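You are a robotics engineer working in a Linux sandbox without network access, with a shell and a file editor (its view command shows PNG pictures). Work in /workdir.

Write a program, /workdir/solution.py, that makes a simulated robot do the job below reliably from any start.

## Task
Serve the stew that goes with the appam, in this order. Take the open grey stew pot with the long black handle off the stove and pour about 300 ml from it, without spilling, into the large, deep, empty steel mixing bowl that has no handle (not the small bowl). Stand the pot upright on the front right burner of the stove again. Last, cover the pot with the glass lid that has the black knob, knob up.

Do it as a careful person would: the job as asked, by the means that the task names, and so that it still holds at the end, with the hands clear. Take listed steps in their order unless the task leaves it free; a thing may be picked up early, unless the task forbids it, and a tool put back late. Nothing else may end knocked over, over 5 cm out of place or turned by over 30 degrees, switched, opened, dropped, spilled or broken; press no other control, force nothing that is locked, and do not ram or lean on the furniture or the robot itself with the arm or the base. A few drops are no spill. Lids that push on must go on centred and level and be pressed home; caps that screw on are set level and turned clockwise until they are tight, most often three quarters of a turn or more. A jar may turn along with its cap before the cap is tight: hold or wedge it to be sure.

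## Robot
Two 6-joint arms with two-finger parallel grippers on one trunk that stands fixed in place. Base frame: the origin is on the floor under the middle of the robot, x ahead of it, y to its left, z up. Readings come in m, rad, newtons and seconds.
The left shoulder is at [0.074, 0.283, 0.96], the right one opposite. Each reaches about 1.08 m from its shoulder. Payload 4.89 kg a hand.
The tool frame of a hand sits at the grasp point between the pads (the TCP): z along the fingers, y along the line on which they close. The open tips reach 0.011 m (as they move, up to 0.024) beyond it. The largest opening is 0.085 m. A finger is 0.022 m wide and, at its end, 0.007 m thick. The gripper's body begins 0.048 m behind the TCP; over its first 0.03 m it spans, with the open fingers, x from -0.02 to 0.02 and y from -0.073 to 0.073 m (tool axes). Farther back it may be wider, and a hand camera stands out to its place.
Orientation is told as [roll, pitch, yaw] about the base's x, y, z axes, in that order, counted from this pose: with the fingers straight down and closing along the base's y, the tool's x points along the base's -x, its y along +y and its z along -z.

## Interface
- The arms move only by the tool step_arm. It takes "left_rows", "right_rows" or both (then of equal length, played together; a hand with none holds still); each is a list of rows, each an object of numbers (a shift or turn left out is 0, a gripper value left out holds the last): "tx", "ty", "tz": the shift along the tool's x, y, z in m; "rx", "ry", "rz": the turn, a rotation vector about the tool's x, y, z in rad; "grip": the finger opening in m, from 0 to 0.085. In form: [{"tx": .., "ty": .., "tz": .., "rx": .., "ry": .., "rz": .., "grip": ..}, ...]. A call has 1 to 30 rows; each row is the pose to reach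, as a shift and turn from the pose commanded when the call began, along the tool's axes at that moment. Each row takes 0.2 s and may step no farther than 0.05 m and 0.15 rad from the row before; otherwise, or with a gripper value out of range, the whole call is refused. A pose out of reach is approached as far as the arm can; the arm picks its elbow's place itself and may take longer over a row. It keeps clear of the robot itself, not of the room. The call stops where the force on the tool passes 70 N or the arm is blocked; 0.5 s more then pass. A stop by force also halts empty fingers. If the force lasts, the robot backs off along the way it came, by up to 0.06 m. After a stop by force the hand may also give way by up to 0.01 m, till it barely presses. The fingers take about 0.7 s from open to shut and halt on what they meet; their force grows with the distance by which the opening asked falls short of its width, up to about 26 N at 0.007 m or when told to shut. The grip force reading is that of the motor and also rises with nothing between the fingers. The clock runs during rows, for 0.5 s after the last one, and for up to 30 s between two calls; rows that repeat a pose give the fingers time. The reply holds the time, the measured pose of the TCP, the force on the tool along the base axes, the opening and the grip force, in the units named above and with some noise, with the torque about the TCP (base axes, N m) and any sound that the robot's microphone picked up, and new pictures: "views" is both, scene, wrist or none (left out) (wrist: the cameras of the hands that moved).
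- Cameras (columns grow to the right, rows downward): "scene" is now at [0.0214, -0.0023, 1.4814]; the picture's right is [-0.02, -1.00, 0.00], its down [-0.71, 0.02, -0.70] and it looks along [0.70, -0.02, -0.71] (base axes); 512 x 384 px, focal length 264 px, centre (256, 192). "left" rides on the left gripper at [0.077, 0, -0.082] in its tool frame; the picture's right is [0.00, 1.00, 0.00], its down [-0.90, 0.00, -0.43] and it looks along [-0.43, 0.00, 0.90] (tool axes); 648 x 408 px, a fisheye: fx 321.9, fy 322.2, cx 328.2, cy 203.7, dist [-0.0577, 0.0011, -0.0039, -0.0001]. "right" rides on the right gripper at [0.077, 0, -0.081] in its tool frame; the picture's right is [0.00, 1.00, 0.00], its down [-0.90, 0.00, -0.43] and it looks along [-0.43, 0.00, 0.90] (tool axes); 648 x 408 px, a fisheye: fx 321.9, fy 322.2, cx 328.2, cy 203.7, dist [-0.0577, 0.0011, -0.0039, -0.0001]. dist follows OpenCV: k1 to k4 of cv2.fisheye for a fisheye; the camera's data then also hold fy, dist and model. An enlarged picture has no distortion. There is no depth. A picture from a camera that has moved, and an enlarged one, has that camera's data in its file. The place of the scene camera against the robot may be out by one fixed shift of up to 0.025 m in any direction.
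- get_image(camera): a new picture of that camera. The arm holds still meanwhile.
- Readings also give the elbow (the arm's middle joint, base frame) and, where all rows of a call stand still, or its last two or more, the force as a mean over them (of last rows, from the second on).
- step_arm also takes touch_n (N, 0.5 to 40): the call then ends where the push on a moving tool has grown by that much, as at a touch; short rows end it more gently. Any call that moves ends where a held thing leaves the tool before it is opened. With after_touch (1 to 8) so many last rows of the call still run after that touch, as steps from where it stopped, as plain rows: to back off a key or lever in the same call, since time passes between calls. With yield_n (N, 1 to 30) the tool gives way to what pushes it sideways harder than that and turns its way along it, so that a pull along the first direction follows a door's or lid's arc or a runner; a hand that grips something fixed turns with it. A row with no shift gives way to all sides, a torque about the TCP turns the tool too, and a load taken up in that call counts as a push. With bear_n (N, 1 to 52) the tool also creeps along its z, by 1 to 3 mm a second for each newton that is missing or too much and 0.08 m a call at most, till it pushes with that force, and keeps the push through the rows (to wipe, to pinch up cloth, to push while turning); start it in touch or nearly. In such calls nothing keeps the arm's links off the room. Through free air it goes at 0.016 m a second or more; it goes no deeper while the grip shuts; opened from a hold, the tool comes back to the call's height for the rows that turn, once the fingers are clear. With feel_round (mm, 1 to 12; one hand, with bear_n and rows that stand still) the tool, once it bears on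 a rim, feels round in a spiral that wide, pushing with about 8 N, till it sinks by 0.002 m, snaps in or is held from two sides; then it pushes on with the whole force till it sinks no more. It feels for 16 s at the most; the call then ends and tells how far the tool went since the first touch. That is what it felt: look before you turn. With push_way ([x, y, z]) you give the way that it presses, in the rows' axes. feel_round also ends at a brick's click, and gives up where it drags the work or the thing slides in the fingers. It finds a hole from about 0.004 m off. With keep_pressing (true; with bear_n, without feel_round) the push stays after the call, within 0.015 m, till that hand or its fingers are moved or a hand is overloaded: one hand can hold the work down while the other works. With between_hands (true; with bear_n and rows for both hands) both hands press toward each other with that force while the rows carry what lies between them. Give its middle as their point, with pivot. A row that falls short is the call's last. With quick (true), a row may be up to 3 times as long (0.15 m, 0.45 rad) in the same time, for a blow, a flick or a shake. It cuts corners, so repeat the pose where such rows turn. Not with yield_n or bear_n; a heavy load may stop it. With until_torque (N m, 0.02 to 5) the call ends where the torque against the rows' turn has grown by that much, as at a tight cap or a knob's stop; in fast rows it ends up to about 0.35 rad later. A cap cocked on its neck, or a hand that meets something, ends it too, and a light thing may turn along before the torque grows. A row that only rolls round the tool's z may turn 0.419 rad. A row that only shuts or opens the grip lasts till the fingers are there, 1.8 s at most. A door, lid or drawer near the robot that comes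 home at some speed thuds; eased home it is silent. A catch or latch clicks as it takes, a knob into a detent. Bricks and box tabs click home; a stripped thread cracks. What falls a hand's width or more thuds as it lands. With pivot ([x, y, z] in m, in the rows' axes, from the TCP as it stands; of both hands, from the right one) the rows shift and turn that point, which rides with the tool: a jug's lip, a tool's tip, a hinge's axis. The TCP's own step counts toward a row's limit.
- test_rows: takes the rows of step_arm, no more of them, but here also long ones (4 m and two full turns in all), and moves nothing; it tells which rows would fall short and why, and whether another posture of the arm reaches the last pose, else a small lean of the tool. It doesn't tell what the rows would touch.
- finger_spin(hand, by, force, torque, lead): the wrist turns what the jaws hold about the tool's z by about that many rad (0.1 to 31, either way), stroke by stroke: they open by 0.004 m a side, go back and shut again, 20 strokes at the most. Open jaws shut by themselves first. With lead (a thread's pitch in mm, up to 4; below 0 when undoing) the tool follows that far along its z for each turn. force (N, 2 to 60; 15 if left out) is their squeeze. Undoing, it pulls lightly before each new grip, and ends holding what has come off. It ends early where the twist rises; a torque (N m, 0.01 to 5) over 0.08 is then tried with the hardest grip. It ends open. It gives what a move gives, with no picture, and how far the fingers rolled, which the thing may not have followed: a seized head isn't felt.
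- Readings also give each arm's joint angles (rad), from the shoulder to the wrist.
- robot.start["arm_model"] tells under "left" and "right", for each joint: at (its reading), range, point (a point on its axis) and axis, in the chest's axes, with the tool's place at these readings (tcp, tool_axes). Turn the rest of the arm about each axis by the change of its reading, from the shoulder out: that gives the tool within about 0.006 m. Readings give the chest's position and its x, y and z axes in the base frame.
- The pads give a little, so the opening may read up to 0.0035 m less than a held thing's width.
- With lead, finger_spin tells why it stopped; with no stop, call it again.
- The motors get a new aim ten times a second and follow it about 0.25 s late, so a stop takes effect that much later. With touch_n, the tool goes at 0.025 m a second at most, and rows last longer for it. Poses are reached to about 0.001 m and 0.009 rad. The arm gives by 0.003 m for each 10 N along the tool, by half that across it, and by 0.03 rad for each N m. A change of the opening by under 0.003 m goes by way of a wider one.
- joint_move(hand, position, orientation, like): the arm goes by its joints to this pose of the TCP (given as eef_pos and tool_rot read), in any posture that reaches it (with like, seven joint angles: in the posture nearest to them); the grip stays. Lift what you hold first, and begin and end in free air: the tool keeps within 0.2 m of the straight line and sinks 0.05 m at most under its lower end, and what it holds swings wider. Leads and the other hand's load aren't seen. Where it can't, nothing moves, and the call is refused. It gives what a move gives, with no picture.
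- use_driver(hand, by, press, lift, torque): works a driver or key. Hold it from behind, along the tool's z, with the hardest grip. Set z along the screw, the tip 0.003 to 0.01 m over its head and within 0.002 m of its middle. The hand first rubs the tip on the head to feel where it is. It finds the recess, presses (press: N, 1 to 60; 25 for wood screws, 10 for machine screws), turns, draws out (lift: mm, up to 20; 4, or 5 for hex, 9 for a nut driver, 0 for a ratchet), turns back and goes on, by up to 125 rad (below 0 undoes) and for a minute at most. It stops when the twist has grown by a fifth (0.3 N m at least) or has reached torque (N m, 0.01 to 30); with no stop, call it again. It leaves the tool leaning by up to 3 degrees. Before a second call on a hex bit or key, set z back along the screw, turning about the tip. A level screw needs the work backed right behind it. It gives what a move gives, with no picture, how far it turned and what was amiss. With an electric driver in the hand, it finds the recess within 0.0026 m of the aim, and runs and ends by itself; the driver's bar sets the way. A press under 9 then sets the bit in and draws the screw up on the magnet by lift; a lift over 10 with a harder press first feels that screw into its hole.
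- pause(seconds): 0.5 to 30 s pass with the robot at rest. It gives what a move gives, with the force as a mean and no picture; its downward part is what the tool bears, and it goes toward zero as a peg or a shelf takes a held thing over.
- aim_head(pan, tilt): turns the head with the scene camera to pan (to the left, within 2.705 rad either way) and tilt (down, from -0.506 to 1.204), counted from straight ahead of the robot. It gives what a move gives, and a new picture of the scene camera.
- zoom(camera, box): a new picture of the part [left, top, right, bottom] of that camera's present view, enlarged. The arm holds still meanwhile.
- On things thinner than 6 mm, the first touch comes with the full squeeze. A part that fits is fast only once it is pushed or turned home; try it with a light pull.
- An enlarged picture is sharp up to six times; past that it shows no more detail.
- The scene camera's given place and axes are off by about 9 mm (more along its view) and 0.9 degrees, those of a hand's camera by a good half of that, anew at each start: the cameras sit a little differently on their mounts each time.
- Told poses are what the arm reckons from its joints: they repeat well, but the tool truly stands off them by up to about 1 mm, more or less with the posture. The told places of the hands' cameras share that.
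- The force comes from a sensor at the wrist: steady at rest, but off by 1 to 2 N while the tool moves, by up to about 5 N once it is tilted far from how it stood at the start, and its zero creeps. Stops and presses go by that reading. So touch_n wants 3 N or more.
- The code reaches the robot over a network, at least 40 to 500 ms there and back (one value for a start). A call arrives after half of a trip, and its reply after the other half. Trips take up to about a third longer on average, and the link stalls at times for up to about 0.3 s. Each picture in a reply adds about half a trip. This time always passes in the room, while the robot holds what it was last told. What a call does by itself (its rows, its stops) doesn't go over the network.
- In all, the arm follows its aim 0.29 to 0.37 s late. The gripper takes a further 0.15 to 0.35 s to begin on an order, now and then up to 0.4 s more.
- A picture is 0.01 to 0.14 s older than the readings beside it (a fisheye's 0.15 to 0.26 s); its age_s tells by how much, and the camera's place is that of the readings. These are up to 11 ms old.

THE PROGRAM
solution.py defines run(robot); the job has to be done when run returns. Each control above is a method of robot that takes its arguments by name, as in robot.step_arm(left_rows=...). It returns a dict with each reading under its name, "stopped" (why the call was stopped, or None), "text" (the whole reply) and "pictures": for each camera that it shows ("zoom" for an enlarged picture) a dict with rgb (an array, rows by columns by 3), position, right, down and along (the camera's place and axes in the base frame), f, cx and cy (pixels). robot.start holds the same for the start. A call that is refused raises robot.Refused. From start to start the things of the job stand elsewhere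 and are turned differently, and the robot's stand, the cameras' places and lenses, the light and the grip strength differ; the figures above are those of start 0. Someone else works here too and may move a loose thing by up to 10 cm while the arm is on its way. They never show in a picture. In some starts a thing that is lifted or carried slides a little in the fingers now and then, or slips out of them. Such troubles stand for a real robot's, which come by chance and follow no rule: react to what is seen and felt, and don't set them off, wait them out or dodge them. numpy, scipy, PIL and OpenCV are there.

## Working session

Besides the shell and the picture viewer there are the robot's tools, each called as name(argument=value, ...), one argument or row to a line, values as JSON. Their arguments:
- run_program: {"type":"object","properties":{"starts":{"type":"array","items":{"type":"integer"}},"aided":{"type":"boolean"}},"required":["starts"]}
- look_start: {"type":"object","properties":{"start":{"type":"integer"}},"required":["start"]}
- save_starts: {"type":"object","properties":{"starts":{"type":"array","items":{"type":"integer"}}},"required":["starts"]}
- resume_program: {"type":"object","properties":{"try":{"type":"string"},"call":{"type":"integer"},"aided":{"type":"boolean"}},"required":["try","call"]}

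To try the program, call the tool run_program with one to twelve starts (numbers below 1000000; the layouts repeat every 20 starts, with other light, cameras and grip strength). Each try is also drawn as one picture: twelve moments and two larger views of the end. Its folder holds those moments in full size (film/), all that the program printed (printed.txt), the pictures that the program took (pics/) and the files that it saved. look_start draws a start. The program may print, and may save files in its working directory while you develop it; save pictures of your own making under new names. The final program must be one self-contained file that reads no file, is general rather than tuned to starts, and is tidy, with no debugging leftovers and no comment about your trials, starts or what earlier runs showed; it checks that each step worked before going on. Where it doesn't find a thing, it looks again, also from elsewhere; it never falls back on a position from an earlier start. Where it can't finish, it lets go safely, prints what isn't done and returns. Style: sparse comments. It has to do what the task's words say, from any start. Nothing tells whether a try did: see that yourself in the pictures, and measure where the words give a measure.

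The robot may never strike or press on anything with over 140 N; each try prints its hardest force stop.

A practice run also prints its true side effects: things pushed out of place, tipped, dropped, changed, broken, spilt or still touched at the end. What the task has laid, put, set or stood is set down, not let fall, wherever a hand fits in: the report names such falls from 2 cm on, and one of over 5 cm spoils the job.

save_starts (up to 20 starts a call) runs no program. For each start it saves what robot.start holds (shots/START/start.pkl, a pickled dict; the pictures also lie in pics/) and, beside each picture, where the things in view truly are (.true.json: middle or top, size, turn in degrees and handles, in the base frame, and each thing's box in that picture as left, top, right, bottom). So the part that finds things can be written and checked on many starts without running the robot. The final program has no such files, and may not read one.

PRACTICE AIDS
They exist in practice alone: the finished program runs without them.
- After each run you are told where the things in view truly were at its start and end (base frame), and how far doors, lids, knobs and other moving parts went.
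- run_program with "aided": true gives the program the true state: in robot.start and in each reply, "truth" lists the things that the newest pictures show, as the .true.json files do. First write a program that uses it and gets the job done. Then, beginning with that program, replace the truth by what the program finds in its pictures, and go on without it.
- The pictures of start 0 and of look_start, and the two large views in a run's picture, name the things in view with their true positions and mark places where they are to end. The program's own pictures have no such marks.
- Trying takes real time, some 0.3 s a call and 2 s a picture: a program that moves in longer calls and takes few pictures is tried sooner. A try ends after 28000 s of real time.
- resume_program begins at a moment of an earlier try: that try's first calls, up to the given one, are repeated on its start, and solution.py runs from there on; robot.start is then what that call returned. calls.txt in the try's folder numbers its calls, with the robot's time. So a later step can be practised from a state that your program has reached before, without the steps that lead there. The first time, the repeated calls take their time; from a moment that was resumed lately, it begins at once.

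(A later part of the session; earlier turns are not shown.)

```bash
cd /workdir; ls runs/036_start94 runs/036_start94/pics runs/036_start99/pics | head -120; cat runs/036_start94/printed.txt; cat runs/036_start99/printed.txt
```

```text
runs/036_start94:
calls.txt
film
film.png
pics
printed.txt
solution.py

runs/036_start94/pics:
000_left.json
000_left.png
000_right.json
000_right.png
000_scene.json
000_scene.png
002_right.json
002_right.png
004_right.json
004_right.png
008_left.json
008_left.png
011_zoom.json
011_zoom.png
014_zoom.json
014_zoom.png
016_left.json
016_left.png
019_zoom.json
019_zoom.png
021_zoom.json
021_zoom.png
024_left.json
024_left.png
028_left.json
028_left.png
031_zoom.json
031_zoom.png
034_zoom.json
034_zoom.png
036_left.json
036_left.png
039_zoom.json
039_zoom.png
041_zoom.json
041_zoom.png
044_left.json
044_left.png
047_zoom.json
047_zoom.png
049_zoom.json
049_zoom.png
053_left.json
053_left.png
056_zoom.json
056_zoom.png
058_zoom.json
058_zoom.png
061_left.json
061_left.png
063_zoom.json
063_zoom.png
066_zoom.json
066_zoom.png
069_left.json
069_left.png
072_zoom.json
072_zoom.png
074_zoom.json
074_zoom.png
078_left.json
078_left.png
081_zoom.json
081_zoom.png
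083_zoom.json
083_zoom.png
086_left.json
086_left.png
088_zoom.json
088_zoom.png
091_zoom.json
091_zoom.png
093_left.json
093_left.png
097_left.json
097_left.png
100_zoom.json
100_zoom.png
102_zoom.json
102_zoom.png
104_left.json
104_left.png
107_zoom.json
107_zoom.png
109_zoom.json
109_zoom.png
111_left.json
111_left.png
115_left.json
115_left.png
117_zoom.json
117_zoom.png
120_zoom.json
120_zoom.png
122_left.json
122_left.png
124_zoom.json
124_zoom.png
127_zoom.json
127_zoom.png
129_left.json
129_left.png

runs/036_start99/pics:
000_left.json
000_left.png
000_right.json
000_right.png
000_scene.json
000_scene.png
002_right.json
Trouble: the pot wasn't found
Trouble: the pot wasn't found
Trouble: the pot wasn't found
Trouble: the pot wasn't found
Trouble: the pot wasn't found
Trouble: the pot wasn't found
Not done: pouring the stew, covering the pot
Trouble: the bowl is out of sight
Trouble: the lid wasn't found
Trouble: the lid wasn't found
Trouble: the lid wasn't found
Trouble: the lid wasn't found
Trouble: the lid wasn't found
Trouble: the lid wasn't found
Trouble: the lid wasn't found
Trouble: the lid wasn't found
Trouble: the lid wasn't found
Trouble: the lid wasn't found
Trouble: the lid wasn't found
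Trouble: the lid wasn't found
Trouble: the lid wasn't found
Trouble: the lid wasn't found
Trouble: the lid wasn't found
Not done: covering the pot
```

```bash
cd /workdir; cat src/a_geom.py
```

```text
"""Pour 300 ml of stew into the mixing bowl, put the pot back on its burner and cover it."""
import cv2
import numpy as np
from scipy.ndimage import gaussian_filter, maximum_filter
from scipy.optimize import least_squares
from scipy.spatial.transform import Rotation

UP = np.array([0.0, 0.0, 1.0])
DOWN = np.diag([-1.0, 1.0, -1.0])

# Sizes of the things (m), and the heights at which their outlines are searched for.
POT_R, POT_LUG, POT_Z = 0.0844, 0.0036, 1.03
LUG_TO_HANDLE = np.radians(5.9)
BURNER_R, BURNER_BELOW_RIM = 0.0915, 0.134
BOWL_R, BOWL_Z = 0.0945, 0.893
LID_R, LID_Z, KNOB_ABOVE_RING = 0.1005, 0.806, 0.042

# The stew: the portion (ml), what has left the pot at a tilt (degrees), and how it is weighed.
PORTION, LEEWAY = 300.0, 30.0
AMOUNTS, TILTS = (0, 150, 300, 520), (22, 26.5, 30.5, 38)
ML_PER_NEWTON, MOMENT_GAIN, STEW_BELOW_RIM, WEIGHING_ERROR = 99.0, 1.07, 0.033, 35.0


class Trouble(Exception):
    """A step that didn't work."""


def rot(v):
    return Rotation.from_rotvec(np.asarray(v, float)).as_matrix()


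def rotvec(R):
    return Rotation.from_matrix(R).as_rotvec()


def heading(a):
    a = np.asarray(a, float)
    return np.stack([np.cos(a), np.sin(a), 0 * a], -1)


def flat(v):
    return float(np.hypot(v[0], v[1]))


def frame(z, y):
    z = z / np.linalg.norm(z)
    y = y - z * (y @ z)
    y = y / np.linalg.norm(y)
    return np.array([np.cross(y, z), y, z]).T


def leaning(azimuth, lean, roll=0.0):
    """Fingers down, rolled, then leant towards the azimuth (degrees)."""
    azimuth, lean, roll = np.radians([azimuth, lean, roll])
    return rot(UP * azimuth) @ rot([0, -lean, 0]) @ rot(UP * roll) @ DOWN


# ---------------------------------------------------------------- seeing

def camera_axes(pic):
    return np.array([pic['right'], pic['down'], pic['along']]).T


def remounted(pic, mount):
    """The picture with its camera shifted and turned on the hand (tool axes)."""
    turn = rot(pic['tool'] @ mount[3:])
    return dict(pic, position=pic['position'] + pic['tool'] @ mount[:3],
                **{k: turn @ pic[k] for k in ('right', 'down', 'along')})


def project(pic, points):
    x, y, z = np.moveaxis((points - pic['position']) @ camera_axes(pic), -1, 0)
    if pic.get('model') == 'fisheye':
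        r = np.hypot(x, y) + 1e-12
        t = np.arctan2(r, z)
        scale = np.where(t < 1.4, t * np.polyval([*pic['dist'][::-1], 1], t * t), 1e3) / r
    else:
        scale = 1 / np.maximum(z, 1e-6)
    return np.stack([pic['cx'] + pic['f'] * x * scale,
                     pic['cy'] + pic.get('fy', pic['f']) * y * scale], -1)


def rays_through(pic, uv):
    xy = (uv - [pic['cx'], pic['cy']]) / [pic['f'], pic.get('fy', pic['f'])]
    r = np.hypot(*xy.T) + 1e-12
    t = np.arctan(r)
    if pic.get('model') == 'fisheye':
        for _ in range(12):
            t = np.minimum(r / np.polyval([*pic['dist'][::-1], 1], t * t), 1.4)
    return np.c_[xy * (np.sin(t) / r)[:, None], np.cos(t)]


def pixels(pic, uv, blur=0.0):
    """Log brightness at these places of the picture; NaN outside it."""
    image = gaussian_filter(np.log(pic['rgb'].mean(2, dtype=np.float32) + 12), blur)
    uv = np.clip(uv - 0.5, -9, 9999).astype(np.float32)
    return cv2.remap(image, uv[..., 0], uv[..., 1], cv2.INTER_LINEAR, borderValue=np.nan)


def sample(pic, points, blur=0.0):
    return pixels(pic, project(pic, points), blur)


def circle_centres(pic, radius, z, low, high, least=0.3, step=0.003):
    """Likely centres of level circles of this radius at height z, best first."""
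    pad = radius + 4 * step
    xs, ys = (np.arange(a - pad, b + pad, step) for a, b in zip(low, high))
    grid = np.stack(np.broadcast_arrays(xs[:, None], ys[None, :], z), -1)
    gx, gy = (np.nan_to_num(g) for g in np.gradient(sample(pic, grid, 0.8)))
    field = (gx + 1j * gy) ** 2 / (gx * gx + gy * gy + 0.04 ** 2)
    n = int(pad / step)
    k = np.arange(-n, n + 1) * step
    w = k[:, None] + 1j * k[None, :]
    band = np.exp(-0.5 * ((np.abs(w) - radius) / step) ** 2)
    kernel = band * np.exp(2j * np.angle(w)) / band.sum()
    score = cv2.filter2D(field.real, -1, kernel.real) + cv2.filter2D(field.imag, -1, kernel.imag)
    score, grid = score[n:-n, n:-n], grid[n:-n, n:-n]
    peaks = (score == maximum_filter(score, 25)) & (score > least)
    return grid[peaks][np.argsort(-score[peaks])][:5]


class Ring:
    """A round outline in space."""

    ANGLES = np.radians(np.arange(0, 360, 2))
    radius = None
    line_width = 0.0        # of the bright line that it shows as; 0 for the edge of a bright thing
    turns = (0.0,)          # about its axis, worth trying when matching it

    def __init__(self, centre, axes=np.eye(3)):
        self.centre, self.axes, self.seen = np.array(centre, float), axes, 0.0

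    def profile(self, a):
        return np.full(np.shape(a), self.radius)

    def moved(self, shift, turn=np.zeros(3)):
        """A copy, shifted, and turned about its own axes."""
        return type(self)(self.centre + shift, self.axes @ rot(turn))

    def slope(self):
        return np.degrees(np.arccos(min(1.0, self.axes[2, 2])))

    def tone(self, pic, inner, outer):
        """Typical log brightness between two radii."""
        points = np.linspace(inner, outer, 8)[:, None, None] * heading(self.ANGLES) @ self.axes.T
        values = sample(pic, self.centre + points)
        return np.nanmedian(values) if np.isfinite(values).any() else np.nan

    def trace(self, pic, reach, turns=(0.0,)):
        """The best match within reach in the picture, and the rays (camera axes) to its outline."""
        a, step = self.ANGLES, 0.5
        ways, mean = heading(a) @ self.axes.T, self.profile(a).mean()
        base = self.centre + mean * ways
        uv = project(pic, base)
        normal = (np.roll(uv, -1, 0) - np.roll(uv, 1, 0)) @ [[0, 1], [-1, 0]]
        normal /= np.linalg.norm(normal, axis=1, keepdims=True) + 1e-9
        sight = self.centre - pic['position']
        scale, axes = pic['f'] / np.linalg.norm(sight), frame(sight, pic['down']) * [1, 1, 1.5]
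        radial, *gains = (((project(pic, base + 1e-4 * v) - uv) * normal).sum(1) / 1e-4 for v in (ways, *axes.T))
        gains = np.array(gains)

        span = int((2.5 * reach + 0.008) * scale / step) + 16
        view = pixels(pic, uv + np.arange(-span, span + 1)[:, None, None] * step * normal)
        sigma = max(1.1, 0.4 * self.line_width * scale) / step
        if self.line_width:
            view, gap = gaussian_filter(view, (0.6 * sigma, 0)), int(2.2 * sigma)
            strength = 0.5 * (view - np.maximum(np.roll(view, gap, 0), np.roll(view, -gap, 0)))
        else:
            strength = -gaussian_filter(view, (sigma, 0), order=(1, 0)) * sigma
        strength = np.nan_to_num(strength).clip(0)
        vote = gaussian_filter(strength / (strength + 0.04), (max(1.5, 0.05 * reach * scale / step), 0))
        columns = np.arange(len(a))

        def rows(offsets):
            return np.clip(np.rint(offsets / step).astype(int) + span, 0, 2 * span)

        shifts = np.linspace(-reach, reach, 21)
        trials = np.stack(np.meshgrid(shifts, shifts, shifts), -1).reshape(-1, 3)
        shapes = [(self.profile(a - t) - mean) * radial for t in turns]
        offsets = trials @ gains[:, ::3]
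        scores = np.array([vote[rows(s[::3] + offsets), columns[::3]].mean(1) for s in shapes])
        i, j = np.unravel_index(scores.argmax(), scores.shape)
        window = rows(shapes[i] + trials[j] @ gains + np.arange(-7, 8)[:, None] * step).clip(1, 2 * span - 1)
        best = window[strength[window, columns].argmax(0), columns]
        low, top, high = (strength[best + k, columns] for k in (-1, 0, 1))
        seen = (top > 0.012) & (top > low) & (top > high)
        peak = best - span + 0.5 * (high - low) / np.maximum(2 * top - low - high, 1e-9)
        ring = self.moved(axes @ trials[j], UP * turns[i])
        return ring, rays_through(pic, (uv + peak[:, None] * step * normal)[seen])

    def misses(self, pic, rays):
        """By how much the rays pass the outline, as seen from the camera."""
        eye, rays = (pic['position'] - self.centre) @ self.axes, rays @ camera_axes(pic).T @ self.axes
        hit = eye[:2] - rays[:, :2] * eye[2] / rays[:, 2:]
        r = np.hypot(*hit.T)
        slant = (rays[:, :2] * hit).sum(1) / r / rays[:, 2]
        return (r - self.profile(np.arctan2(hit[:, 1], hit[:, 0]))) / np.hypot(1, slant)

    def fit(self, views, shift=0.03, tilt=0.03, turn=0.1, calibrate=False):
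        """Fit to (picture, rays) pairs. Returns the ring and the correction of the camera's mount."""
        freedom = np.r_[shift, shift, shift, tilt, tilt, turn, np.repeat([0.004, 0.007], 3) * calibrate]

        def unpack(x):
            x = x * freedom
            ring, mount = self.moved(x[:3], x[3:6]), x[6:]
            return ring, mount, np.concatenate([ring.misses(remounted(p, mount), rays) for p, rays in views])

        def errors(x):
            miss = unpack(x)[2] / 0.0005
            return np.r_[0.4 * miss / (1 + miss ** 2) ** 0.3, x]

        ring, mount, miss = unpack(least_squares(errors, np.zeros(12), max_nfev=30).x)
        ring.seen = (np.abs(miss) < 0.0008).sum() / len(self.ANGLES) / len(views)
        return ring, mount

    def find(self, pic, reach=0.02, tilt=0.01):
        """The ring as this picture shows it, within reach of its present place."""
        ring, turns = self, self.turns
        for bound in (reach, 0.005, 0.002):
            ring, rays = ring.trace(pic, bound, turns)
            ring, _ = ring.fit([(pic, rays)], tilt=tilt)
            turns = np.radians([-4, -2, 0, 2, 4]) if len(turns) > 1 else turns
        return ring

    @classmethod
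    def spot(cls, pic, z, low, high, seen, guesses=()):
        """Such things at about height z in this area, the most clearly seen first."""
        guesses = [*guesses, *map(cls, circle_centres(pic, cls.radius, z, low, high))]
        rings = [ring for ring in (guess.find(pic) for guess in guesses)
                 if ring.seen > seen and abs(ring.centre[2] - z) < 0.03 and ring.looks_right(pic)]
        return sorted(rings, key=lambda ring: -ring.seen)

    def again(self, pic, seen):
        """The same thing in a new picture, even if it was moved; None if it isn't there."""
        near = self.centre[:2]
        return next(iter(self.spot(pic, self.centre[2], near - 0.13, near + 0.13, seen, [self])), None)


class Bowl(Ring):
    radius = BOWL_R

    def looks_right(self, pic):
        """A broad steel rim, and nothing white inside."""
        rim = self.tone(pic, 0.086, 0.092)
        return rim > self.tone(pic, 0.102, 0.12) + 0.55 and rim > self.tone(pic, 0.01, 0.05) - 0.7


class Lid(Ring):
    radius, line_width = LID_R, 0.003

    def looks_right(self, pic):
        """A steel ring round clear glass, with a dark knob."""
        rim, glass = self.tone(pic, LID_R - 0.001, LID_R + 0.001), self.tone(pic, 0.04, 0.08)
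        knob = self.moved(0.03 * UP).tone(pic, 0.002, 0.02)
        return rim > max(glass, knob) + 0.2 and glass < self.tone(pic, 0.11, 0.13) + 0.6

    def knob(self):
        return self.centre + KNOB_ABOVE_RING * self.axes[:, 2]


class Cover(Lid):
    """The lid where it lies on the pot."""

    def looks_right(self, pic):
        """The knob shows dark against the stew."""
        return self.moved(0.03 * UP).tone(pic, 0.002, 0.02) < self.tone(pic, 0.045, 0.065) - 0.3


class Pot(Ring):
    """The pot's flange with its six lugs; the x axis points at the middle of one."""

    radius, line_width, turns = POT_R, 0.001, np.radians(np.arange(-28, 29, 4))

    def profile(self, a):
        off = np.abs((a + np.pi / 6) % (np.pi / 3) - np.pi / 6)
        return POT_R + POT_LUG * np.clip(0.5 + (np.radians(15) - off) / np.radians(4.5), 0, 1)

    def looks_right(self, pic):
        """Pale stew in a dark pot."""
        return self.tone(pic, 0.005, 0.04) > self.tone(pic, 0.1, 0.12) + 0.7

    def find(self, pic, reach=0.03, tilt=0.05):
        return super().find(pic, reach, tilt)

    def handle(self):
        return np.arctan2(self.axes[1, 0], self.axes[0, 0]) + LUG_TO_HANDLE

    def turned_to_handle(self, pics):
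        """The same pot with its x axis at the lug where the handle's two straight edges show."""
        along, across = np.arange(0.115, 0.18, 0.001)[:, None, None], np.linspace(-0.02, 0.02, 81)[:, None]
        scores = np.zeros(6)
        for k in range(6):
            a = self.handle() + k * np.pi / 3
            strip = self.centre - 0.003 * UP + along * heading(a) + across * heading(a + np.pi / 2)
            for pic in pics:
                slope = np.nan_to_num(gaussian_filter(sample(pic, strip), 1.5, order=(0, 1)))
                edges = np.abs(np.median(slope, 0))
                scores[k] += min(edges[5:24].max(), edges[-24:-5].max())
        if scores.max() < 1.8 * np.sort(scores)[-2]:
            raise Trouble("the pot's handle wasn't found")
        return self.moved(0, UP * scores.argmax() * np.pi / 3)

    def burner(self, pics):
        """Where the rim is when the pot stands in the middle of the burner under it."""
        shifts = np.arange(-0.12, 0.121, 0.002)
        centres = self.centre + np.stack(np.meshgrid(shifts, shifts, -BURNER_BELOW_RIM), -1).reshape(-1, 1, 3)
        ways, score = heading(self.ANGLES[::3]), 0
        for pic in pics:
            inner, ring, outer = (sample(pic, centres + (BURNER_R + d) * ways) for d in (-0.0045, 0, 0.0045))
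            score += np.nan_to_num(ring - np.maximum(inner, outer)).clip(0, 0.6).mean(1) / len(pics)
        return centres[score.argmax(), 0] + BURNER_BELOW_RIM * UP if score.max() > 0.07 else self.centre
```

```bash
cd /workdir; cat src/b_hand.py
```

```text
# ---------------------------------------------------------------- moving

class Hand:
    """One arm: its commanded pose, its moves and its camera."""

    def __init__(self, robot, name, readings):
        self.robot, self.name, self.readings = robot, name, readings
        self.aim = self.pose()
        model = robot.start['arm_model'][name]
        self.base = np.add(model['point'][0], robot.start['chest position'])
        pic, (p, R) = robot.start['pictures'][name], self.aim
        self.eye, self.eye_axes = R.T @ (pic['position'] - p), R.T @ camera_axes(pic)
        self.mount = np.zeros(6)

    def call(self, control, **arguments):
        try:
            reply = getattr(self.robot, control)(**arguments)
        except self.robot.Refused:
            self.readings.update(self.robot.pause(seconds=0.5))
            self.aim = self.pose()
            raise
        self.readings.update(reply)
        return reply

    def read(self, what):
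        return np.array(self.readings[f'{self.name}_{what}'], float)

    def pose(self):
        return self.read('eef_pos'), Rotation.from_euler('xyz', self.read('tool_rot')).as_matrix() @ DOWN

    def rows(self, poses, grip=None):
        p0, R0 = self.aim
        extra = {} if grip is None else {'grip': grip}
        rows = [np.r_[R0.T @ (p - p0), rotvec(R0.T @ R)].tolist() for p, R in poses]
        return {f'{self.name}_rows': [dict(zip(('tx', 'ty', 'tz', 'rx', 'ry', 'rz'), r), **extra) for r in rows]}

    def reaches(self, poses):
        return 'every row is in reach' in self.robot.test_rows(**self.rows(poses))['text']

    def play(self, poses, grip=None, touch=None):
        """Run through the poses. With touch (N), tells whether it ended at one."""
        options = {} if touch is None else {'touch_n': touch}
        for i in range(0, len(poses), 30):
            reply = self.call('step_arm', **self.rows(poses[i:i + 30], grip), **options)
            if reply['stopped'] or 'out of reach' in reply['text']:
                self.aim, why = self.pose(), reply['stopped'] or 'a pose is out of reach'
                if 'as much as was asked' in why:
                    return True
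                raise Trouble(f'{self.name} hand: {why}')
            self.aim = poses[i:i + 30][-1]
        return False

    def move(self, p, R=None, step=0.04, turn=0.12, via=(), gently=False, **options):
        """A move in straight legs; gently, it speeds up and slows down, within one call if it can."""
        p0, R0 = self.aim
        points, spin = np.array([p0, *via, p]), np.zeros(3) if R is None else rotvec(R @ R0.T)
        marks = np.r_[0, np.linalg.norm(np.diff(points, axis=0), axis=1).cumsum()]
        n = max(marks[-1] / step, np.linalg.norm(spin) / turn, 1)
        n = int(np.ceil(max(min(30, n * np.pi / 2), marks[-1] / 0.031) if gently else n))
        shares = np.arange(1, n + 1) / n
        if gently:
            shares = (1 - np.cos(np.pi * shares)) / 2
        path = np.transpose([np.interp(shares * marks[-1], marks, axis) for axis in points.T])
        return self.play([(q, rot(share * spin) @ R0) for q, share in zip(path, shares)], **options)

    def settle(self):
        """Count further moves from where the hand truly is."""
        self.aim = self.pose()[0], self.aim[1]

    def grip(self, opening):
        self.play([self.aim] * 2, grip=opening)
        return float(self.read('opening'))

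    def load(self):
        """The downward force on the hand, once it has come to rest."""
        for _ in range(2):
            self.call('pause', seconds=0.5)
        return -self.read('mean force')[2]

    def postures(self, postures):
        """Go through these joint angles."""
        start = self.robot.start
        model = start['arm_model'][self.name]
        for angles in postures:
            p, R = np.array(model['tcp']), np.array(model['tool_axes']).T
            for angle, at, point, axis in list(zip(angles, model['at'], model['point'], model['axis']))[::-1]:
                turn = rot(np.multiply(axis, angle - at))
                p, R = point + turn @ (p - point), turn @ R
            rpy = Rotation.from_matrix(R @ DOWN).as_euler('xyz')
            reply = self.call('joint_move', hand=self.name, position=(p + start['chest position']).tolist(),
                              orientation=rpy.tolist(), like=list(angles))
            self.aim = self.pose()
            if reply['stopped']:
                raise Trouble(f'{self.name} hand: {reply["stopped"]}')

    def watch(self, eye, target):
        """Put the camera at eye, upright, and point it at the target."""
        R = frame(target - eye, -UP) @ self.eye_axes.T
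        self.move(eye - R @ self.eye, R)

    def look(self, centre=None, radius=None):
        """A picture of everything in view, or an enlarged one of a sphere."""
        p, R = self.pose()
        if centre is None:
            pic = self.call('get_image', camera=self.name)['pictures'][self.name]
        else:
            lens = dict(self.robot.start['pictures'][self.name], position=p + R @ self.eye,
                        **dict(zip(('right', 'down', 'along'), (R @ self.eye_axes).T)))
            uv, size = project(lens, centre), lens['rgb'].shape[1::-1]
            half = lens['f'] * np.arctan(radius / np.linalg.norm(centre - lens['position']))
            box = np.r_[np.maximum(uv - half, 0), np.minimum(uv + half, size)].astype(int)
            pic = self.call('zoom', camera=self.name, box=box.tolist())['pictures']['zoom']
        return remounted(dict(pic, tool=R), self.mount)

    def azimuth(self, point):
        return np.degrees(np.arctan2(point[1] - self.base[1], point[0] - self.base[0]))


class Hold:
    """Where a held thing sits in the hand."""

    def __init__(self, hand, thing):
        self.hand, self.kind = hand, type(thing)
        p, R = hand.pose()
        self.centre, self.axes = R.T @ (thing.centre - p), R.T @ thing.axes

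    def thing(self):
        p, R = self.hand.pose()
        return self.kind(p + R @ self.centre, R @ self.axes)

    def pose(self, centre, axes):
        """The hand's pose that puts the thing there."""
        R = axes @ self.axes.T
        return centre - R @ self.centre, R

    def facing(self, axes, azimuth):
        """The thing's axes, turned about the vertical till the fingers point along the azimuth (degrees)."""
        x, y, _ = axes @ self.axes[2]
        return rot(UP * (np.radians(azimuth) - np.arctan2(y, x))) @ axes


class HandleGrip:
    """Poses for a slanted grip: one finger under the handle's root, the other on top further out.

    The pot's weight wedges the handle between them. They shut no further than SQUEEZE, or they
    would lever the pot round. Poses are told by the lower finger's corner.
    """

    CORNER = np.array([0.011, 0.038, 0.0145])
    OPENING, SQUEEZE, WALL, LEDGE = 0.076, 0.06, 0.0925, 0.037

    def __init__(self, pot):
        self.centre, self.way = pot.centre, heading(pot.handle())
        self.slant = heading(pot.handle() - np.radians(20))
        self.fingers = np.cross(self.slant, UP)

    def pose(self, out, below, roll=54):
        roll = np.radians(roll)
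        R = frame(self.fingers, -(self.slant * np.cos(roll) + UP * np.sin(roll)))
        corner = self.centre + out * self.way + 0.0103 * np.cross(self.way, UP) - below * UP
        return corner - R @ self.CORNER, R

    def corner(self, hand):
        p, R = hand.pose()
        corner = p + R @ self.CORNER - self.centre
        return corner @ self.way, -corner[2]
```

```bash
cd /workdir; cat src/c_job.py
```

```text
# ---------------------------------------------------------------- the job

# Joint angles that turn the left wrist over, from fingers down to fingers level.
WRIST_TURN = [(-0.1, -0.1, 0, 1.6, 1.3, 0.6, -0.3), (-0.1, -0.1, 0, 1.6, 1.0, 0.25, -0.3),
              (-0.1, -0.1, 0, 1.6, 0.8, -0.25, -0.3), (-0.1, -0.1, 0, 1.6, 0.4, -0.25, -0.3),
              (-0.1, -0.1, 0, 1.6, 0.0, -0.5, -0.3), (-0.1, -0.1, 0, 1.6, 0.0, -1.0, -0.3),
              (-0.1, -0.1, 0, 1.6, 0.0, -1.6, -0.5), (0.1, 0.0, 0, 1.6, 0.0, -2.2, -0.7)]
WRIST_DOWN = (-0.1, -0.2, 0, 1.47, 1.26, 1.57, -0.1)
LEFT_REST, RIGHT_REST = np.array([0.5, 0.35, 1.3]), np.array([0.3, -0.6, 1.25])
STOVE_VIEWS = np.array([[0.6, 0.33, 1.3], [0.6, 0.12, 1.3], [0.6, 0.55, 1.3]])
COUNTER_VIEWS = np.array([[0.48, -0.25, 1.27], [0.55, -0.5, 1.22], [0.55, -0.02, 1.22]])
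CARRY_HEIGHT, READY_TILT = 0.05, 13.0
SPARE_YAW = 8.0     # room that the wrist keeps from the forearm, in case the pot turns in the fingers


class Job:
    def __init__(self, robot):
        readings = dict(robot.start)
        self.left, self.right = Hand(robot, 'left', readings), Hand(robot, 'right', readings)
        self.troubles = (Trouble, robot.Refused)
        self.bowl = self.pot = self.burner = self.hold = self.full = None
        self.poured, self.due = 0.0, PORTION / 2
        self.stands, self.covered, self.at_stove = True, False, False

    def run(self):
        try:
            self.persist(self.serve, 6)
            self.persist(self.cover_pot, 15)
        except self.troubles:
            steps = {'pouring the stew': self.served(), 'standing the pot on its burner': self.stands,
                     'covering the pot': self.covered}
            print('Not done:', ', '.join(step for step, done in steps.items() if not done) or 'clearing the hands')
        else:
            print(f'Done: about {self.poured:.0f} ml served, the pot is back on its burner and covered.')

    def persist(self, step, attempts):
        for remaining in reversed(range(attempts)):
            try:
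                return step()
            except self.troubles as trouble:
                print(f'Trouble: {trouble}')
                if not remaining or self.at_stove:
                    raise

    def served(self):
        return self.poured > PORTION - LEEWAY

    def on_burner(self, pot):
        return np.linalg.norm(pot.centre - self.burner) < 0.02 and pot.slope() < 6

    # ---- finding things

    def search(self, kind, z):
        """Find a thing on the counter with the right hand's camera, and confirm it from close by."""
        hand = self.right
        for view in COUNTER_VIEWS:
            hand.move(view, DOWN)
            for guess in kind.spot(hand.look(), z, (0.3, -0.85), (0.85, 0.25), 0.5):
                hand.move(np.r_[guess.centre[:2], z + 0.22], DOWN)
                thing = guess.again(hand.look(), 0.75)
                if thing:
                    return thing
        raise Trouble(f"the {kind.__name__.lower()} wasn't found")

    def watch_stove(self):
        self.right.watch(self.pot.centre + [-0.1, -0.24, 0.28], self.pot.centre + 0.03 * UP)

    def see(self, guess):
        """The pot as the right hand sees it near the guess, or None."""
        for turns in 0.07 * heading([[0, 1.6, 3.1, 4.7], [0.8, 2.4, 3.9, 5.5]]):
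            pic = self.right.look(guess.centre, guess.radius + 0.045)
            for turn in (np.zeros(3), *turns):
                pot = guess.moved(0, turn).find(pic, 0.03, 0.1).find(pic, 0.008, 0.1)
                if pot.seen > 0.8:
                    return pot
        return None

    def pot_from_above(self):
        """Pictures of the pot with the wrist rolled three ways, each with the pot as it shows there."""
        hand = self.left
        for view in STOVE_VIEWS:
            hand.move(view, leaning(0, 5))
            for pot in Pot.spot(hand.look(), POT_Z, (0.5, -0.05), (0.98, 0.7), 0.35):
                sights = []
                for roll in (-90, 0, 90):
                    R = leaning(0, 15, roll)
                    hand.move(pot.centre - [0.04, 0, 0] - 0.17 * R[:, 2], R)
                    pic = hand.look(pot.centre - [0.03, 0, 0], 0.17)
                    pot = pot.again(pic, 0.8)
                    if not pot:
                        break
                    sights.append((pic, pot))
                else:
                    return sights
        raise Trouble("the pot wasn't found")

    def measure_pot(self, sights):
        """Add a view from the front, and fix the pot, its handle, its burner and both cameras' mounts."""
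        left, right, pot = self.left, self.right, sights[-1][1]
        self.pot = pot
        self.watch_stove()
        left.move(pot.centre + [-0.18, 0, 0.085], leaning(5, 82, 180))
        front = left.look(pot.centre - [0.02, 0, 0.04], 0.17)
        views = [(pic, seen.trace(pic, 0.001)[1]) for pic, seen in (*sights, (front, pot.find(front)))]
        pot, mount = pot.fit(views, calibrate=True)
        if pot.seen < 0.8:
            raise Trouble('the pot was moved')
        left.mount = left.mount + mount
        pics = [remounted(pic, mount) for pic, _ in views]
        self.pot = pot.turned_to_handle(pics[:3])
        if self.burner is None:
            self.burner = pot.burner(pics)
        self.stands = self.on_burner(pot)

        pic = right.look(pot.centre, 0.13)
        seen = pot.find(pic)
        if seen.seen < 0.7 or np.linalg.norm(seen.centre - pot.centre) > 0.025:
            raise Trouble('the pot was moved')
        view = pic, seen.trace(pic, 0.001)[1]
        right.mount = right.mount + pot.fit([view], shift=0.0005, tilt=0.003, turn=0.003, calibrate=True)[1]

    def bowl_stays(self):
        """Look at the bowl again; tells whether it is still where it was."""
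        old = self.bowl.centre
        for eye in ([0, -0.19, 0.33], [0.08, -0.14, 0.36], [-0.08, -0.2, 0.33]):
            self.right.watch(old + eye, old + [0, 0.05, 0.02])
            for centre in circle_centres(self.right.look(), BOWL_R, old[2], old[:2] - 0.12, old[:2] + 0.12, 0.45):
                stays = flat(centre - old) < 0.012
                self.bowl = self.bowl if stays else Bowl(centre)
                return stays
        self.bowl = None
        raise Trouble('the bowl is out of sight')

    # ---- the pot

    def serve(self):
        if not self.served() and not self.bowl:
            self.bowl = self.search(Bowl, BOWL_Z)
        self.right.move(RIGHT_REST, DOWN)
        sights = self.pot_from_above()
        self.left.move(LEFT_REST, DOWN)
        self.at_stove = True
        self.left.postures(WRIST_TURN)
        try:
            self.measure_pot(sights)
            if not (self.served() and self.stands):
                self.take_pot()
            if not self.served():
                self.pour()
        finally:
            try:
                if self.hold:
                    self.return_pot()
            finally:
                self.clear_stove()

    def clear_stove(self):
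        """Take both hands away, the left one empty and pointing down again."""
        hand = self.left
        if self.hold and self.holds_pot():
            hand.move(hand.aim[0] - 0.3 * UP, step=0.002, touch=7)
            self.leave_handle()
        elif self.hold:
            self.hold = None
            hand.move(hand.aim[0] - 0.07 * hand.aim[1][:, 2], step=0.01)
        self.right.move(RIGHT_REST, DOWN)
        hand.move(np.r_[hand.aim[0][:2], 1.25], grip=0.085)
        hand.postures([*WRIST_TURN[::-1], WRIST_DOWN])
        self.at_stove = False

    def holds_pot(self):
        return self.left.read('opening') > HandleGrip.SQUEEZE + 0.001 and self.left.read('finger_force') > 8

    def seat_grip(self, grip):
        """Feel for the pot's wall and the ledge under the handle, and shut the fingers there."""
        hand, below = self.left, grip.LEDGE + 0.005
        if hand.move(*grip.pose(grip.WALL + 0.01, below), step=0.005, touch=4):
            return False
        if not hand.move(*grip.pose(grip.WALL - 0.007, below), step=0.001, touch=3):
            return False
        out = grip.corner(hand)[0] + 0.002
        hand.move(*grip.pose(out, below))
        if not hand.move(*grip.pose(out, grip.LEDGE - 0.007), step=0.001, touch=3):
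            return False
        below = grip.corner(hand)[1]
        if out > grip.WALL + 0.006 or below > grip.LEDGE + 0.0035:
            return False
        hand.play([grip.pose(out, below, roll) for roll in (51, 48, 46, 44, 43)])
        return hand.grip(grip.SQUEEZE) < 0.073 and self.holds_pot()

    def leave_handle(self):
        hand, grip = self.left, HandleGrip(self.hold.thing() if self.hold else self.pot)
        self.hold = None
        hand.grip(float(np.clip(hand.read('opening') + 0.004, grip.OPENING, 0.085)))
        out, below = grip.corner(hand)
        low = max(below, grip.LEDGE) + 0.005
        hand.move(*grip.pose(out + 0.004, low, 55), step=0.003, turn=0.06)
        hand.move(*grip.pose(0.22, low, 55), step=0.02)
        hand.move(*grip.pose(0.23, -0.05))

    def take_pot(self):
        hand, grip = self.left, HandleGrip(self.pot)
        path = [grip.pose(0.23, -0.05), grip.pose(0.21, grip.LEDGE + 0.005), grip.pose(0.09, grip.LEDGE, 43)]
        if not hand.reaches(path):
            raise Trouble("the pot's handle is out of reach")
        hand.move(*path[0], grip=grip.OPENING)
        blocked = hand.move(*path[1], step=0.005, touch=8)
        empty, seen = hand.load(), self.see(self.pot)
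        if blocked or not seen or flat(seen.centre - self.pot.centre) > 0.004:
            raise Trouble('the pot was moved')
        if self.seat_grip(grip):
            self.hold, self.stands = Hold(hand, self.pot), False
            p, R = hand.aim
            hand.move(p + 0.014 * UP, rot(0.04 * np.cross(UP, grip.way)) @ R, step=0.003, turn=0.01)
            if hand.load() - empty > 12:
                hand.move(p + CARRY_HEIGHT * UP, step=0.006, gently=True)
                self.check_hold()
                return
            hand.move(p, R, step=0.003, turn=0.01, touch=10)
        self.leave_handle()
        raise Trouble("the pot's handle wasn't gripped well")

    def check_hold(self, slack=0.0):
        """Measure how the pot sits in the fingers. Tells whether it has slid by more than the slack (degrees)."""
        expected = self.hold.thing()
        seen = self.see(expected)
        if not seen and not self.holds_pot():
            raise Trouble('the pot is no longer in the hand')
        slid = bool(seen) and np.degrees(np.linalg.norm(rotvec(seen.axes @ expected.axes.T))) > slack
        if slid:
            self.hold = Hold(self.left, seen)
        return slid

    def weigh(self):
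        """The stew in the held pot (ml, up to a constant), told by the moment on the hand and by the force."""
        hand, pot = self.left, self.hold.thing()
        lever = (pot.centre - STEW_BELOW_RIM * pot.axes[:, 2] - hand.pose()[0]) * [1, 1, 0]
        force, moment = np.mean([(hand.load(), hand.read('moment') @ np.cross(UP, lever)) for _ in range(3)], 0)
        return ML_PER_NEWTON * np.array([MOMENT_GAIN * moment / (lever @ lever), force])

    def pouring(self, yaw, tilt, height=None):
        """The hand's pose with the pot's far lip over the middle of the bowl."""
        level = Pot(self.pot.centre, self.hold.facing(self.pot.axes, yaw))
        way = heading(level.handle())
        turn = rot(np.cross(way, UP) * np.radians(tilt))
        lip = self.bowl.centre + (0.116 - 0.001 * tilt) * UP
        if height is not None:
            lip[2] = height
        return self.hold.pose(lip + POT_R * turn @ way, turn @ level.axes)

    def carry_to_bowl(self):
        """Bring the pot, level, over the bowl. Returns the fingers' yaw there."""
        hand, high = self.left, self.burner[2] + CARRY_HEIGHT
        for _ in range(6):
            if not self.bowl_stays():
                continue
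            for yaw in (-5, -20, -35, 10, -50):
                above = self.pouring(yaw, 0, high)
                if hand.reaches([above, *(self.pouring(yaw + SPARE_YAW, t) for t in (READY_TILT, TILTS[-1]))]):
                    break
            else:
                raise Trouble('the bowl is out of reach')
            hand.move(*above, step=0.025, turn=0.04, gently=True)
            self.check_hold()
            if self.bowl_stays():
                return yaw
        raise Trouble("the bowl doesn't stay in place")

    def raise_pot(self):
        """Level the pot at carrying height."""
        pot = self.hold.thing()
        axes = rot(UP * (pot.handle() - self.pot.handle())) @ self.pot.axes
        centre = np.r_[pot.centre[:2], self.burner[2] + CARRY_HEIGHT]
        self.left.move(*self.hold.pose(centre, axes), step=0.012, turn=0.03, gently=True)

    def ready_to_pour(self, yaw):
        """Lower the pot to the bowl and make sure of both. Returns the fingers' yaw."""
        for _ in range(6):
            self.left.move(*self.pouring(yaw, READY_TILT), step=0.012, turn=0.03, gently=True)
            if self.full is None:
                self.full = self.weigh()
            if not self.bowl_stays():
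                self.raise_pot()
                yaw = self.carry_to_bowl()
            elif not self.check_hold(slack=1.5):
                return yaw
        raise Trouble("the pot and the bowl don't stay in place")

    def pour(self):
        """Pour half, then the rest. The tilt is the finest gauge; both weighings together overrule it."""
        ramp = (1 - np.cos(np.linspace(0, np.pi, 12)[1:])) / 2
        shares, yaw = np.r_[ramp, np.ones(8), ramp[-2::-1], 0], self.carry_to_bowl()
        for _ in range(6):
            yaw, tilt = self.ready_to_pour(yaw), np.interp(self.due, AMOUNTS, TILTS)
            self.left.play([self.pouring(yaw, t) for t in READY_TILT + shares * (tilt - READY_TILT)])
            self.check_hold(slack=1.5)
            weighed = self.full - self.weigh()
            self.poured = np.clip(self.due, weighed.min() - WEIGHING_ERROR, weighed.max() + WEIGHING_ERROR)
            if self.served():
                return
            self.due += min(PORTION - self.poured, PORTION / 2)
        raise Trouble(f'only about {self.poured:.0f} ml came out')

    def over_burner(self, height):
        """The hand's pose with the pot this high over its burner, turned as at the grip if the arm allows."""
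        x, y, _ = HandleGrip(self.pot).fingers
        for yaw in np.degrees(np.arctan2(y, x)) + [0, -10, -20, 10]:
            path = [self.hold.pose(self.burner + z * UP, self.hold.facing(self.pot.axes, yaw + spare))
                    for z, spare in ((height, 0), (height, SPARE_YAW), (-0.02, 0))]
            if self.left.reaches(path):
                return path[0]
        raise Trouble('the burner is out of reach')

    def return_pot(self):
        hand = self.left
        if not self.holds_pot():
            raise Trouble('the pot is no longer in the hand')
        self.raise_pot()
        hand.move(*self.over_burner(CARRY_HEIGHT), step=0.025, turn=0.04, gently=True)
        self.watch_stove()
        self.check_hold()
        hand.move(*self.over_burner(0.012), step=0.008, turn=0.03, gently=True)
        self.check_hold()
        hand.move(*self.over_burner(0.008), step=0.002, turn=0.02)
        if not hand.move(hand.aim[0] - 0.028 * UP, step=0.001, touch=7):
            raise Trouble("the pot didn't meet the burner")
        pot = self.hold.thing()
        self.leave_handle()
        pot = self.see(pot)
        if not (pot and self.on_burner(pot)):
            raise Trouble("the pot doesn't stand well on its burner")
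        self.pot, self.stands = pot, True

    # ---- the lid

    def knob_attitude(self, hand, point):
        """The left hand leans to reach far, with its camera on the upper side."""
        return DOWN if hand is self.right else leaning(hand.azimuth(point) - 20, 25, 180)

    def take_lid(self, hand, lid):
        """Grip the knob and lift the lid clear. Returns the hold."""
        R = self.knob_attitude(hand, lid.centre)
        hand.move(lid.knob() + 0.13 * UP, R, grip=0.085)
        for _ in range(6):
            if not hand.reaches([(lid.knob(), R), (lid.knob() + 0.13 * UP, R)]):
                raise Trouble('the lid is out of reach')
            hand.move(lid.knob() + 0.07 * UP)
            found = lid.again(hand.look(), 0.45)
            if not found:
                raise Trouble('the lid is not where it was')
            still, lid = flat(found.centre - lid.centre) < 0.004, found
            if still:
                break
        empty = hand.load()
        hand.settle()
        hand.move(lid.knob() + 0.025 * UP)
        if hand.move(lid.knob(), step=0.004, touch=4):
            hand.move(hand.aim[0] + 0.003 * UP)
        if hand.aim[0][2] > lid.knob()[2] + 0.008 or not 0.04 < hand.grip(0.0) < 0.056:
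            raise Trouble("the lid's knob was missed")
        hold = Hold(hand, lid)
        hand.move(hand.aim[0] + 0.03 * UP, step=0.008)
        if hand.load() - empty < 2:
            raise Trouble("the lid doesn't hang free")
        return hold

    def put_lid(self, hold, centre, via=()):
        """Carry the lid over the spot in one go, and lower it, level, till it rests."""
        hand, lid = hold.hand, hold.thing()
        turn = self.knob_attitude(hand, centre) @ self.knob_attitude(hand, lid.centre).T
        level = turn @ rot(np.cross(lid.axes[:, 2], UP)) @ lid.axes
        hand.settle()
        hand.move(*hold.pose(centre + 0.04 * UP, level), via=via, gently=True)
        if not hand.move(hand.aim[0] - 0.065 * UP, step=0.003, touch=4):
            raise Trouble('the lid found no support')
        hand.grip(0.085)

    def free_hand(self, hand):
        """Set down what the hand may still hold, open it and raise it."""
        if 0.02 < hand.read('opening') < 0.07:
            hand.move(np.r_[hand.aim[0][:2], LID_Z + 0.03], step=0.003, touch=4)
        hand.grip(0.085)
        hand.move(hand.aim[0] + np.clip(1.19 - hand.aim[0][2], 0, 0.12) * UP, step=0.02)

    def lid_within_reach(self):
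        """Find the lid; where it lies too far for the left hand, the right one moves it towards the bowl."""
        lid = self.search(Lid, LID_Z)
        if flat(lid.centre - self.left.base) < 0.97:
            return lid
        try:
            hold = self.take_lid(self.right, lid)
            spot = hold.thing().centre - 0.03 * UP
            spot[0] = min(spot[0], self.bowl.centre[0])
            while flat(spot - self.left.base) > 0.93 and flat(spot - self.bowl.centre) > 0.24:
                spot[1] += 0.005
            self.put_lid(hold, spot)
        finally:
            self.free_hand(self.right)
        return self.search(Lid, LID_Z)

    def lid_on_pot(self):
        """Look down on the pot. Returns the lid if it lies there."""
        hand, centre = self.left, self.pot.centre
        hand.move(centre + 0.16 * UP, self.knob_attitude(hand, centre))
        lid = Cover(centre).again(hand.look(), 0.45)
        self.covered = bool(lid) and np.linalg.norm(lid.centre - centre) < 0.012
        return lid

    def lay_lid(self, lid):
        hand, rim = self.left, self.pot.centre
        try:
            hold = self.take_lid(hand, lid)
            start, way = hand.aim[0], (hand.aim[0] - rim) * [1, 1, 0]
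            via = [start + 0.1 * UP, rim + 0.11 * UP + way * 0.25 / flat(way)] if flat(way) > 0.25 else []
            self.put_lid(hold, rim, via)
        finally:
            self.free_hand(hand)

    def cover_pot(self):
        self.right.move(RIGHT_REST, DOWN)
        lid = self.lid_on_pot()
        if not self.covered:
            if not lid:
                lid = self.lid_within_reach()
                self.right.move(RIGHT_REST, DOWN)
            self.lay_lid(lid)
            self.lid_on_pot()
        if not self.covered:
            raise Trouble("the lid doesn't sit well on the pot")


def run(robot):
    Job(robot).run()
```

```bash
cd /workdir; cat dev/mont.py; cat dev/level.py; head -40 runs/036_start94/calls.txt; ls runs/036_start99/pics | grep png | tr '\n' ' '; python dev/mont.py /tmp/m94.png 3 500 runs/036_start94/pics/008_left.png runs/036_start94/pics/011_zoom.png runs/036_start94/pics/014_zoom.png runs/036_start94/pics/016_left.png runs/036_start94/pics/019_zoom.png runs/036_start94/pics/021_zoom.png
```

```text
import sys, cv2, numpy as np
out, cols, w = sys.argv[1], int(sys.argv[2]), int(sys.argv[3])
ims = [cv2.imread(f) for f in sys.argv[4:]]
ims = [cv2.resize(i, (w, int(i.shape[0] * w / i.shape[1])), interpolation=cv2.INTER_AREA if i.shape[1] > w else cv2.INTER_CUBIC) for i in ims]
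h = max(i.shape[0] for i in ims)
ims = [np.pad(i, ((0, h - i.shape[0]), (0, 0), (0, 0))) for i in ims]
while len(ims) % cols: ims.append(ims[0] * 0)
cv2.imwrite(out, np.vstack([np.hstack(ims[i:i + cols]) for i in range(0, len(ims), cols)]))
"""Independent check of the amount: stew depth below the rim in the first and last stove picture of a try."""
import sys, glob, json, re
exec(open('/workdir/src/a_geom.py').read())
def load(f):
    pic = {k: np.array(v) if isinstance(v, list) else v for k, v in json.load(open(f)).items()}
    pic['rgb'] = cv2.imread(f[:-4] + 'png')[:, :, ::-1].copy(); pic['tool'] = np.eye(3)
    return pic
def wall(d): return 0.084 + (d - 0.027) * 0.33
def depth(pic, pot):
    ways = heading(np.radians(np.arange(360.0))); ds = np.arange(0.015, 0.055, 0.0001)
    P = pot.centre - ds[:, None, None] * UP + wall(ds)[:, None, None] * ways
    t = (pot.centre[2] - P[-60, :, 2]) / (pic['position'][2] - P[-60, :, 2])
    Q = P[-60] + t[:, None] * (pic['position'] - P[-60])
    vis = np.hypot(*(Q - pot.centre)[:, :2].T) < 0.06
    g = np.nan_to_num(gaussian_filter(sample(pic, P[:, vis], 0.7), (5, 1), order=(1, 0)))
    k = np.median(g, 1).argmax()
    return ds[k]
for run in sys.argv[1:]:
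    out = []
    files = [f for f in sorted(glob.glob(run + '/pics/*_zoom.json'))]
    way = np.array([0.1, 0.24, -0.28])
    pics = [p for p in map(load, files) if p['position'][1] < 0.2 and p['position'][0] > 0.55 and abs(p['position'][2] - 1.31) < 0.015 and p['along'][0] > 0.15]
    for pic in (pics[0], pics[-1]):
        fits = [Pot(pic['position'] + way + s, rot(UP * np.radians(140))).find(pic).find(pic, 0.008) for s in ([0, 0, 0], [0.012, 0.005, 0])]
        pot = max(fits, key=lambda p: p.seen); out.append((depth(pic, pot), pot.seen))
    (d0, s0), (d1, s1) = out
    said = re.findall(r'about (\d+) ml', open(run + '/printed.txt').read())
    print(run, 'depth %.1f -> %.1f mm (seen %.2f %.2f)  level (calibrated) says %.0f ml, program says %s' % (d0 * 1e3, d1 * 1e3, s0, s1, np.pi * wall((d0 + d1) / 2) ** 2 * (d1 - d0) * 1e6 / 0.937, said[-1:] ))
1 1.3 s step_arm
2 1.4 s get_image
3 4.8 s step_arm
4 4.9 s get_image
5 9.2 s step_arm
6 10.7 s step_arm
7 10.9 s get_image
8 16.9 s step_arm
9 17.0 s zoom
10 22.2 s step_arm
11 22.3 s zoom
12 25.3 s step_arm
13 25.5 s get_image
14 31.5 s step_arm
15 31.6 s zoom
16 36.2 s step_arm
17 36.3 s zoom
18 40.2 s step_arm
19 40.4 s get_image
20 44.1 s step_arm
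21 46.0 s step_arm
22 46.2 s get_image
23 52.7 s step_arm
24 52.9 s zoom
25 58.1 s step_arm
26 58.2 s zoom
27 61.1 s step_arm
28 61.2 s get_image
29 66.2 s step_arm
30 66.3 s zoom
31 70.7 s step_arm
32 70.9 s zoom
33 74.3 s step_arm
34 74.4 s get_image
35 79.5 s step_arm
36 79.7 s zoom
37 84.1 s step_arm
38 84.3 s zoom
39 86.0 s step_arm
40 87.8 s step_arm
000_left.png 000_right.png 000_scene.png 002_right.png 005_right.png 009_left.png 012_zoom.png 015_zoom.png 018_zoom.png 034_zoom.png 035_zoom.png 043_zoom.png 058_zoom.png 060_right.png 063_right.png 068_zoom.png 070_right.png 081_right.png 082_zoom.png 085_zoom.png 095_right.png 097_right.png 100_right.png 106_zoom.png 109_zoom.png 119_zoom.png 134_right.png 137_right.png 140_left.png 143_zoom.png 145_zoom.png 147_zoom.png 161_zoom.png 162_zoom.png 169_zoom.png 181_zoom.png 184_right.png 187_zoom.png 189_right.png 192_right.png 193_zoom.png 196_zoom.png 208_zoom.png 211_zoom.png 220_zoom.png 235_left.png 237_right.png 239_right.png 242_right.png 244_right.png 247_left.png 249_right.png 251_right.png 254_right.png 256_right.png 259_left.png 262_right.png 264_right.png 266_right.png 268_right.png 271_left.png 274_right.png 276_right.png 278_right.png 280_right.png 283_left.png 286_right.png 288_right.png 290_right.png 292_right.png 295_left.png 298_right.png 300_right.png 302_right.png 304_right.png 307_left.png 309_right.png 312_right.png 314_right.png 316_right.png 319_left.png 321_right.png 323_right.png 326_right.png 328_right.png 331_left.png 333_right.png 335_right.png 337_right.png 340_right.png 343_left.png 345_right.png 347_right.png 349_right.png 351_right.png 355_left.png 357_right.png 359_right.png 361_right.png 363_right.png 366_left.png 368_right.png 371_right.png 373_right.png 375_right.png 378_left.png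 380_right.png 382_right.png 384_right.png 386_right.png 390_left.png 392_right.png 394_right.png 396_right.png 398_right.png 401_left.png 403_right.png 405_right.png 408_right.png 410_right.png 
```

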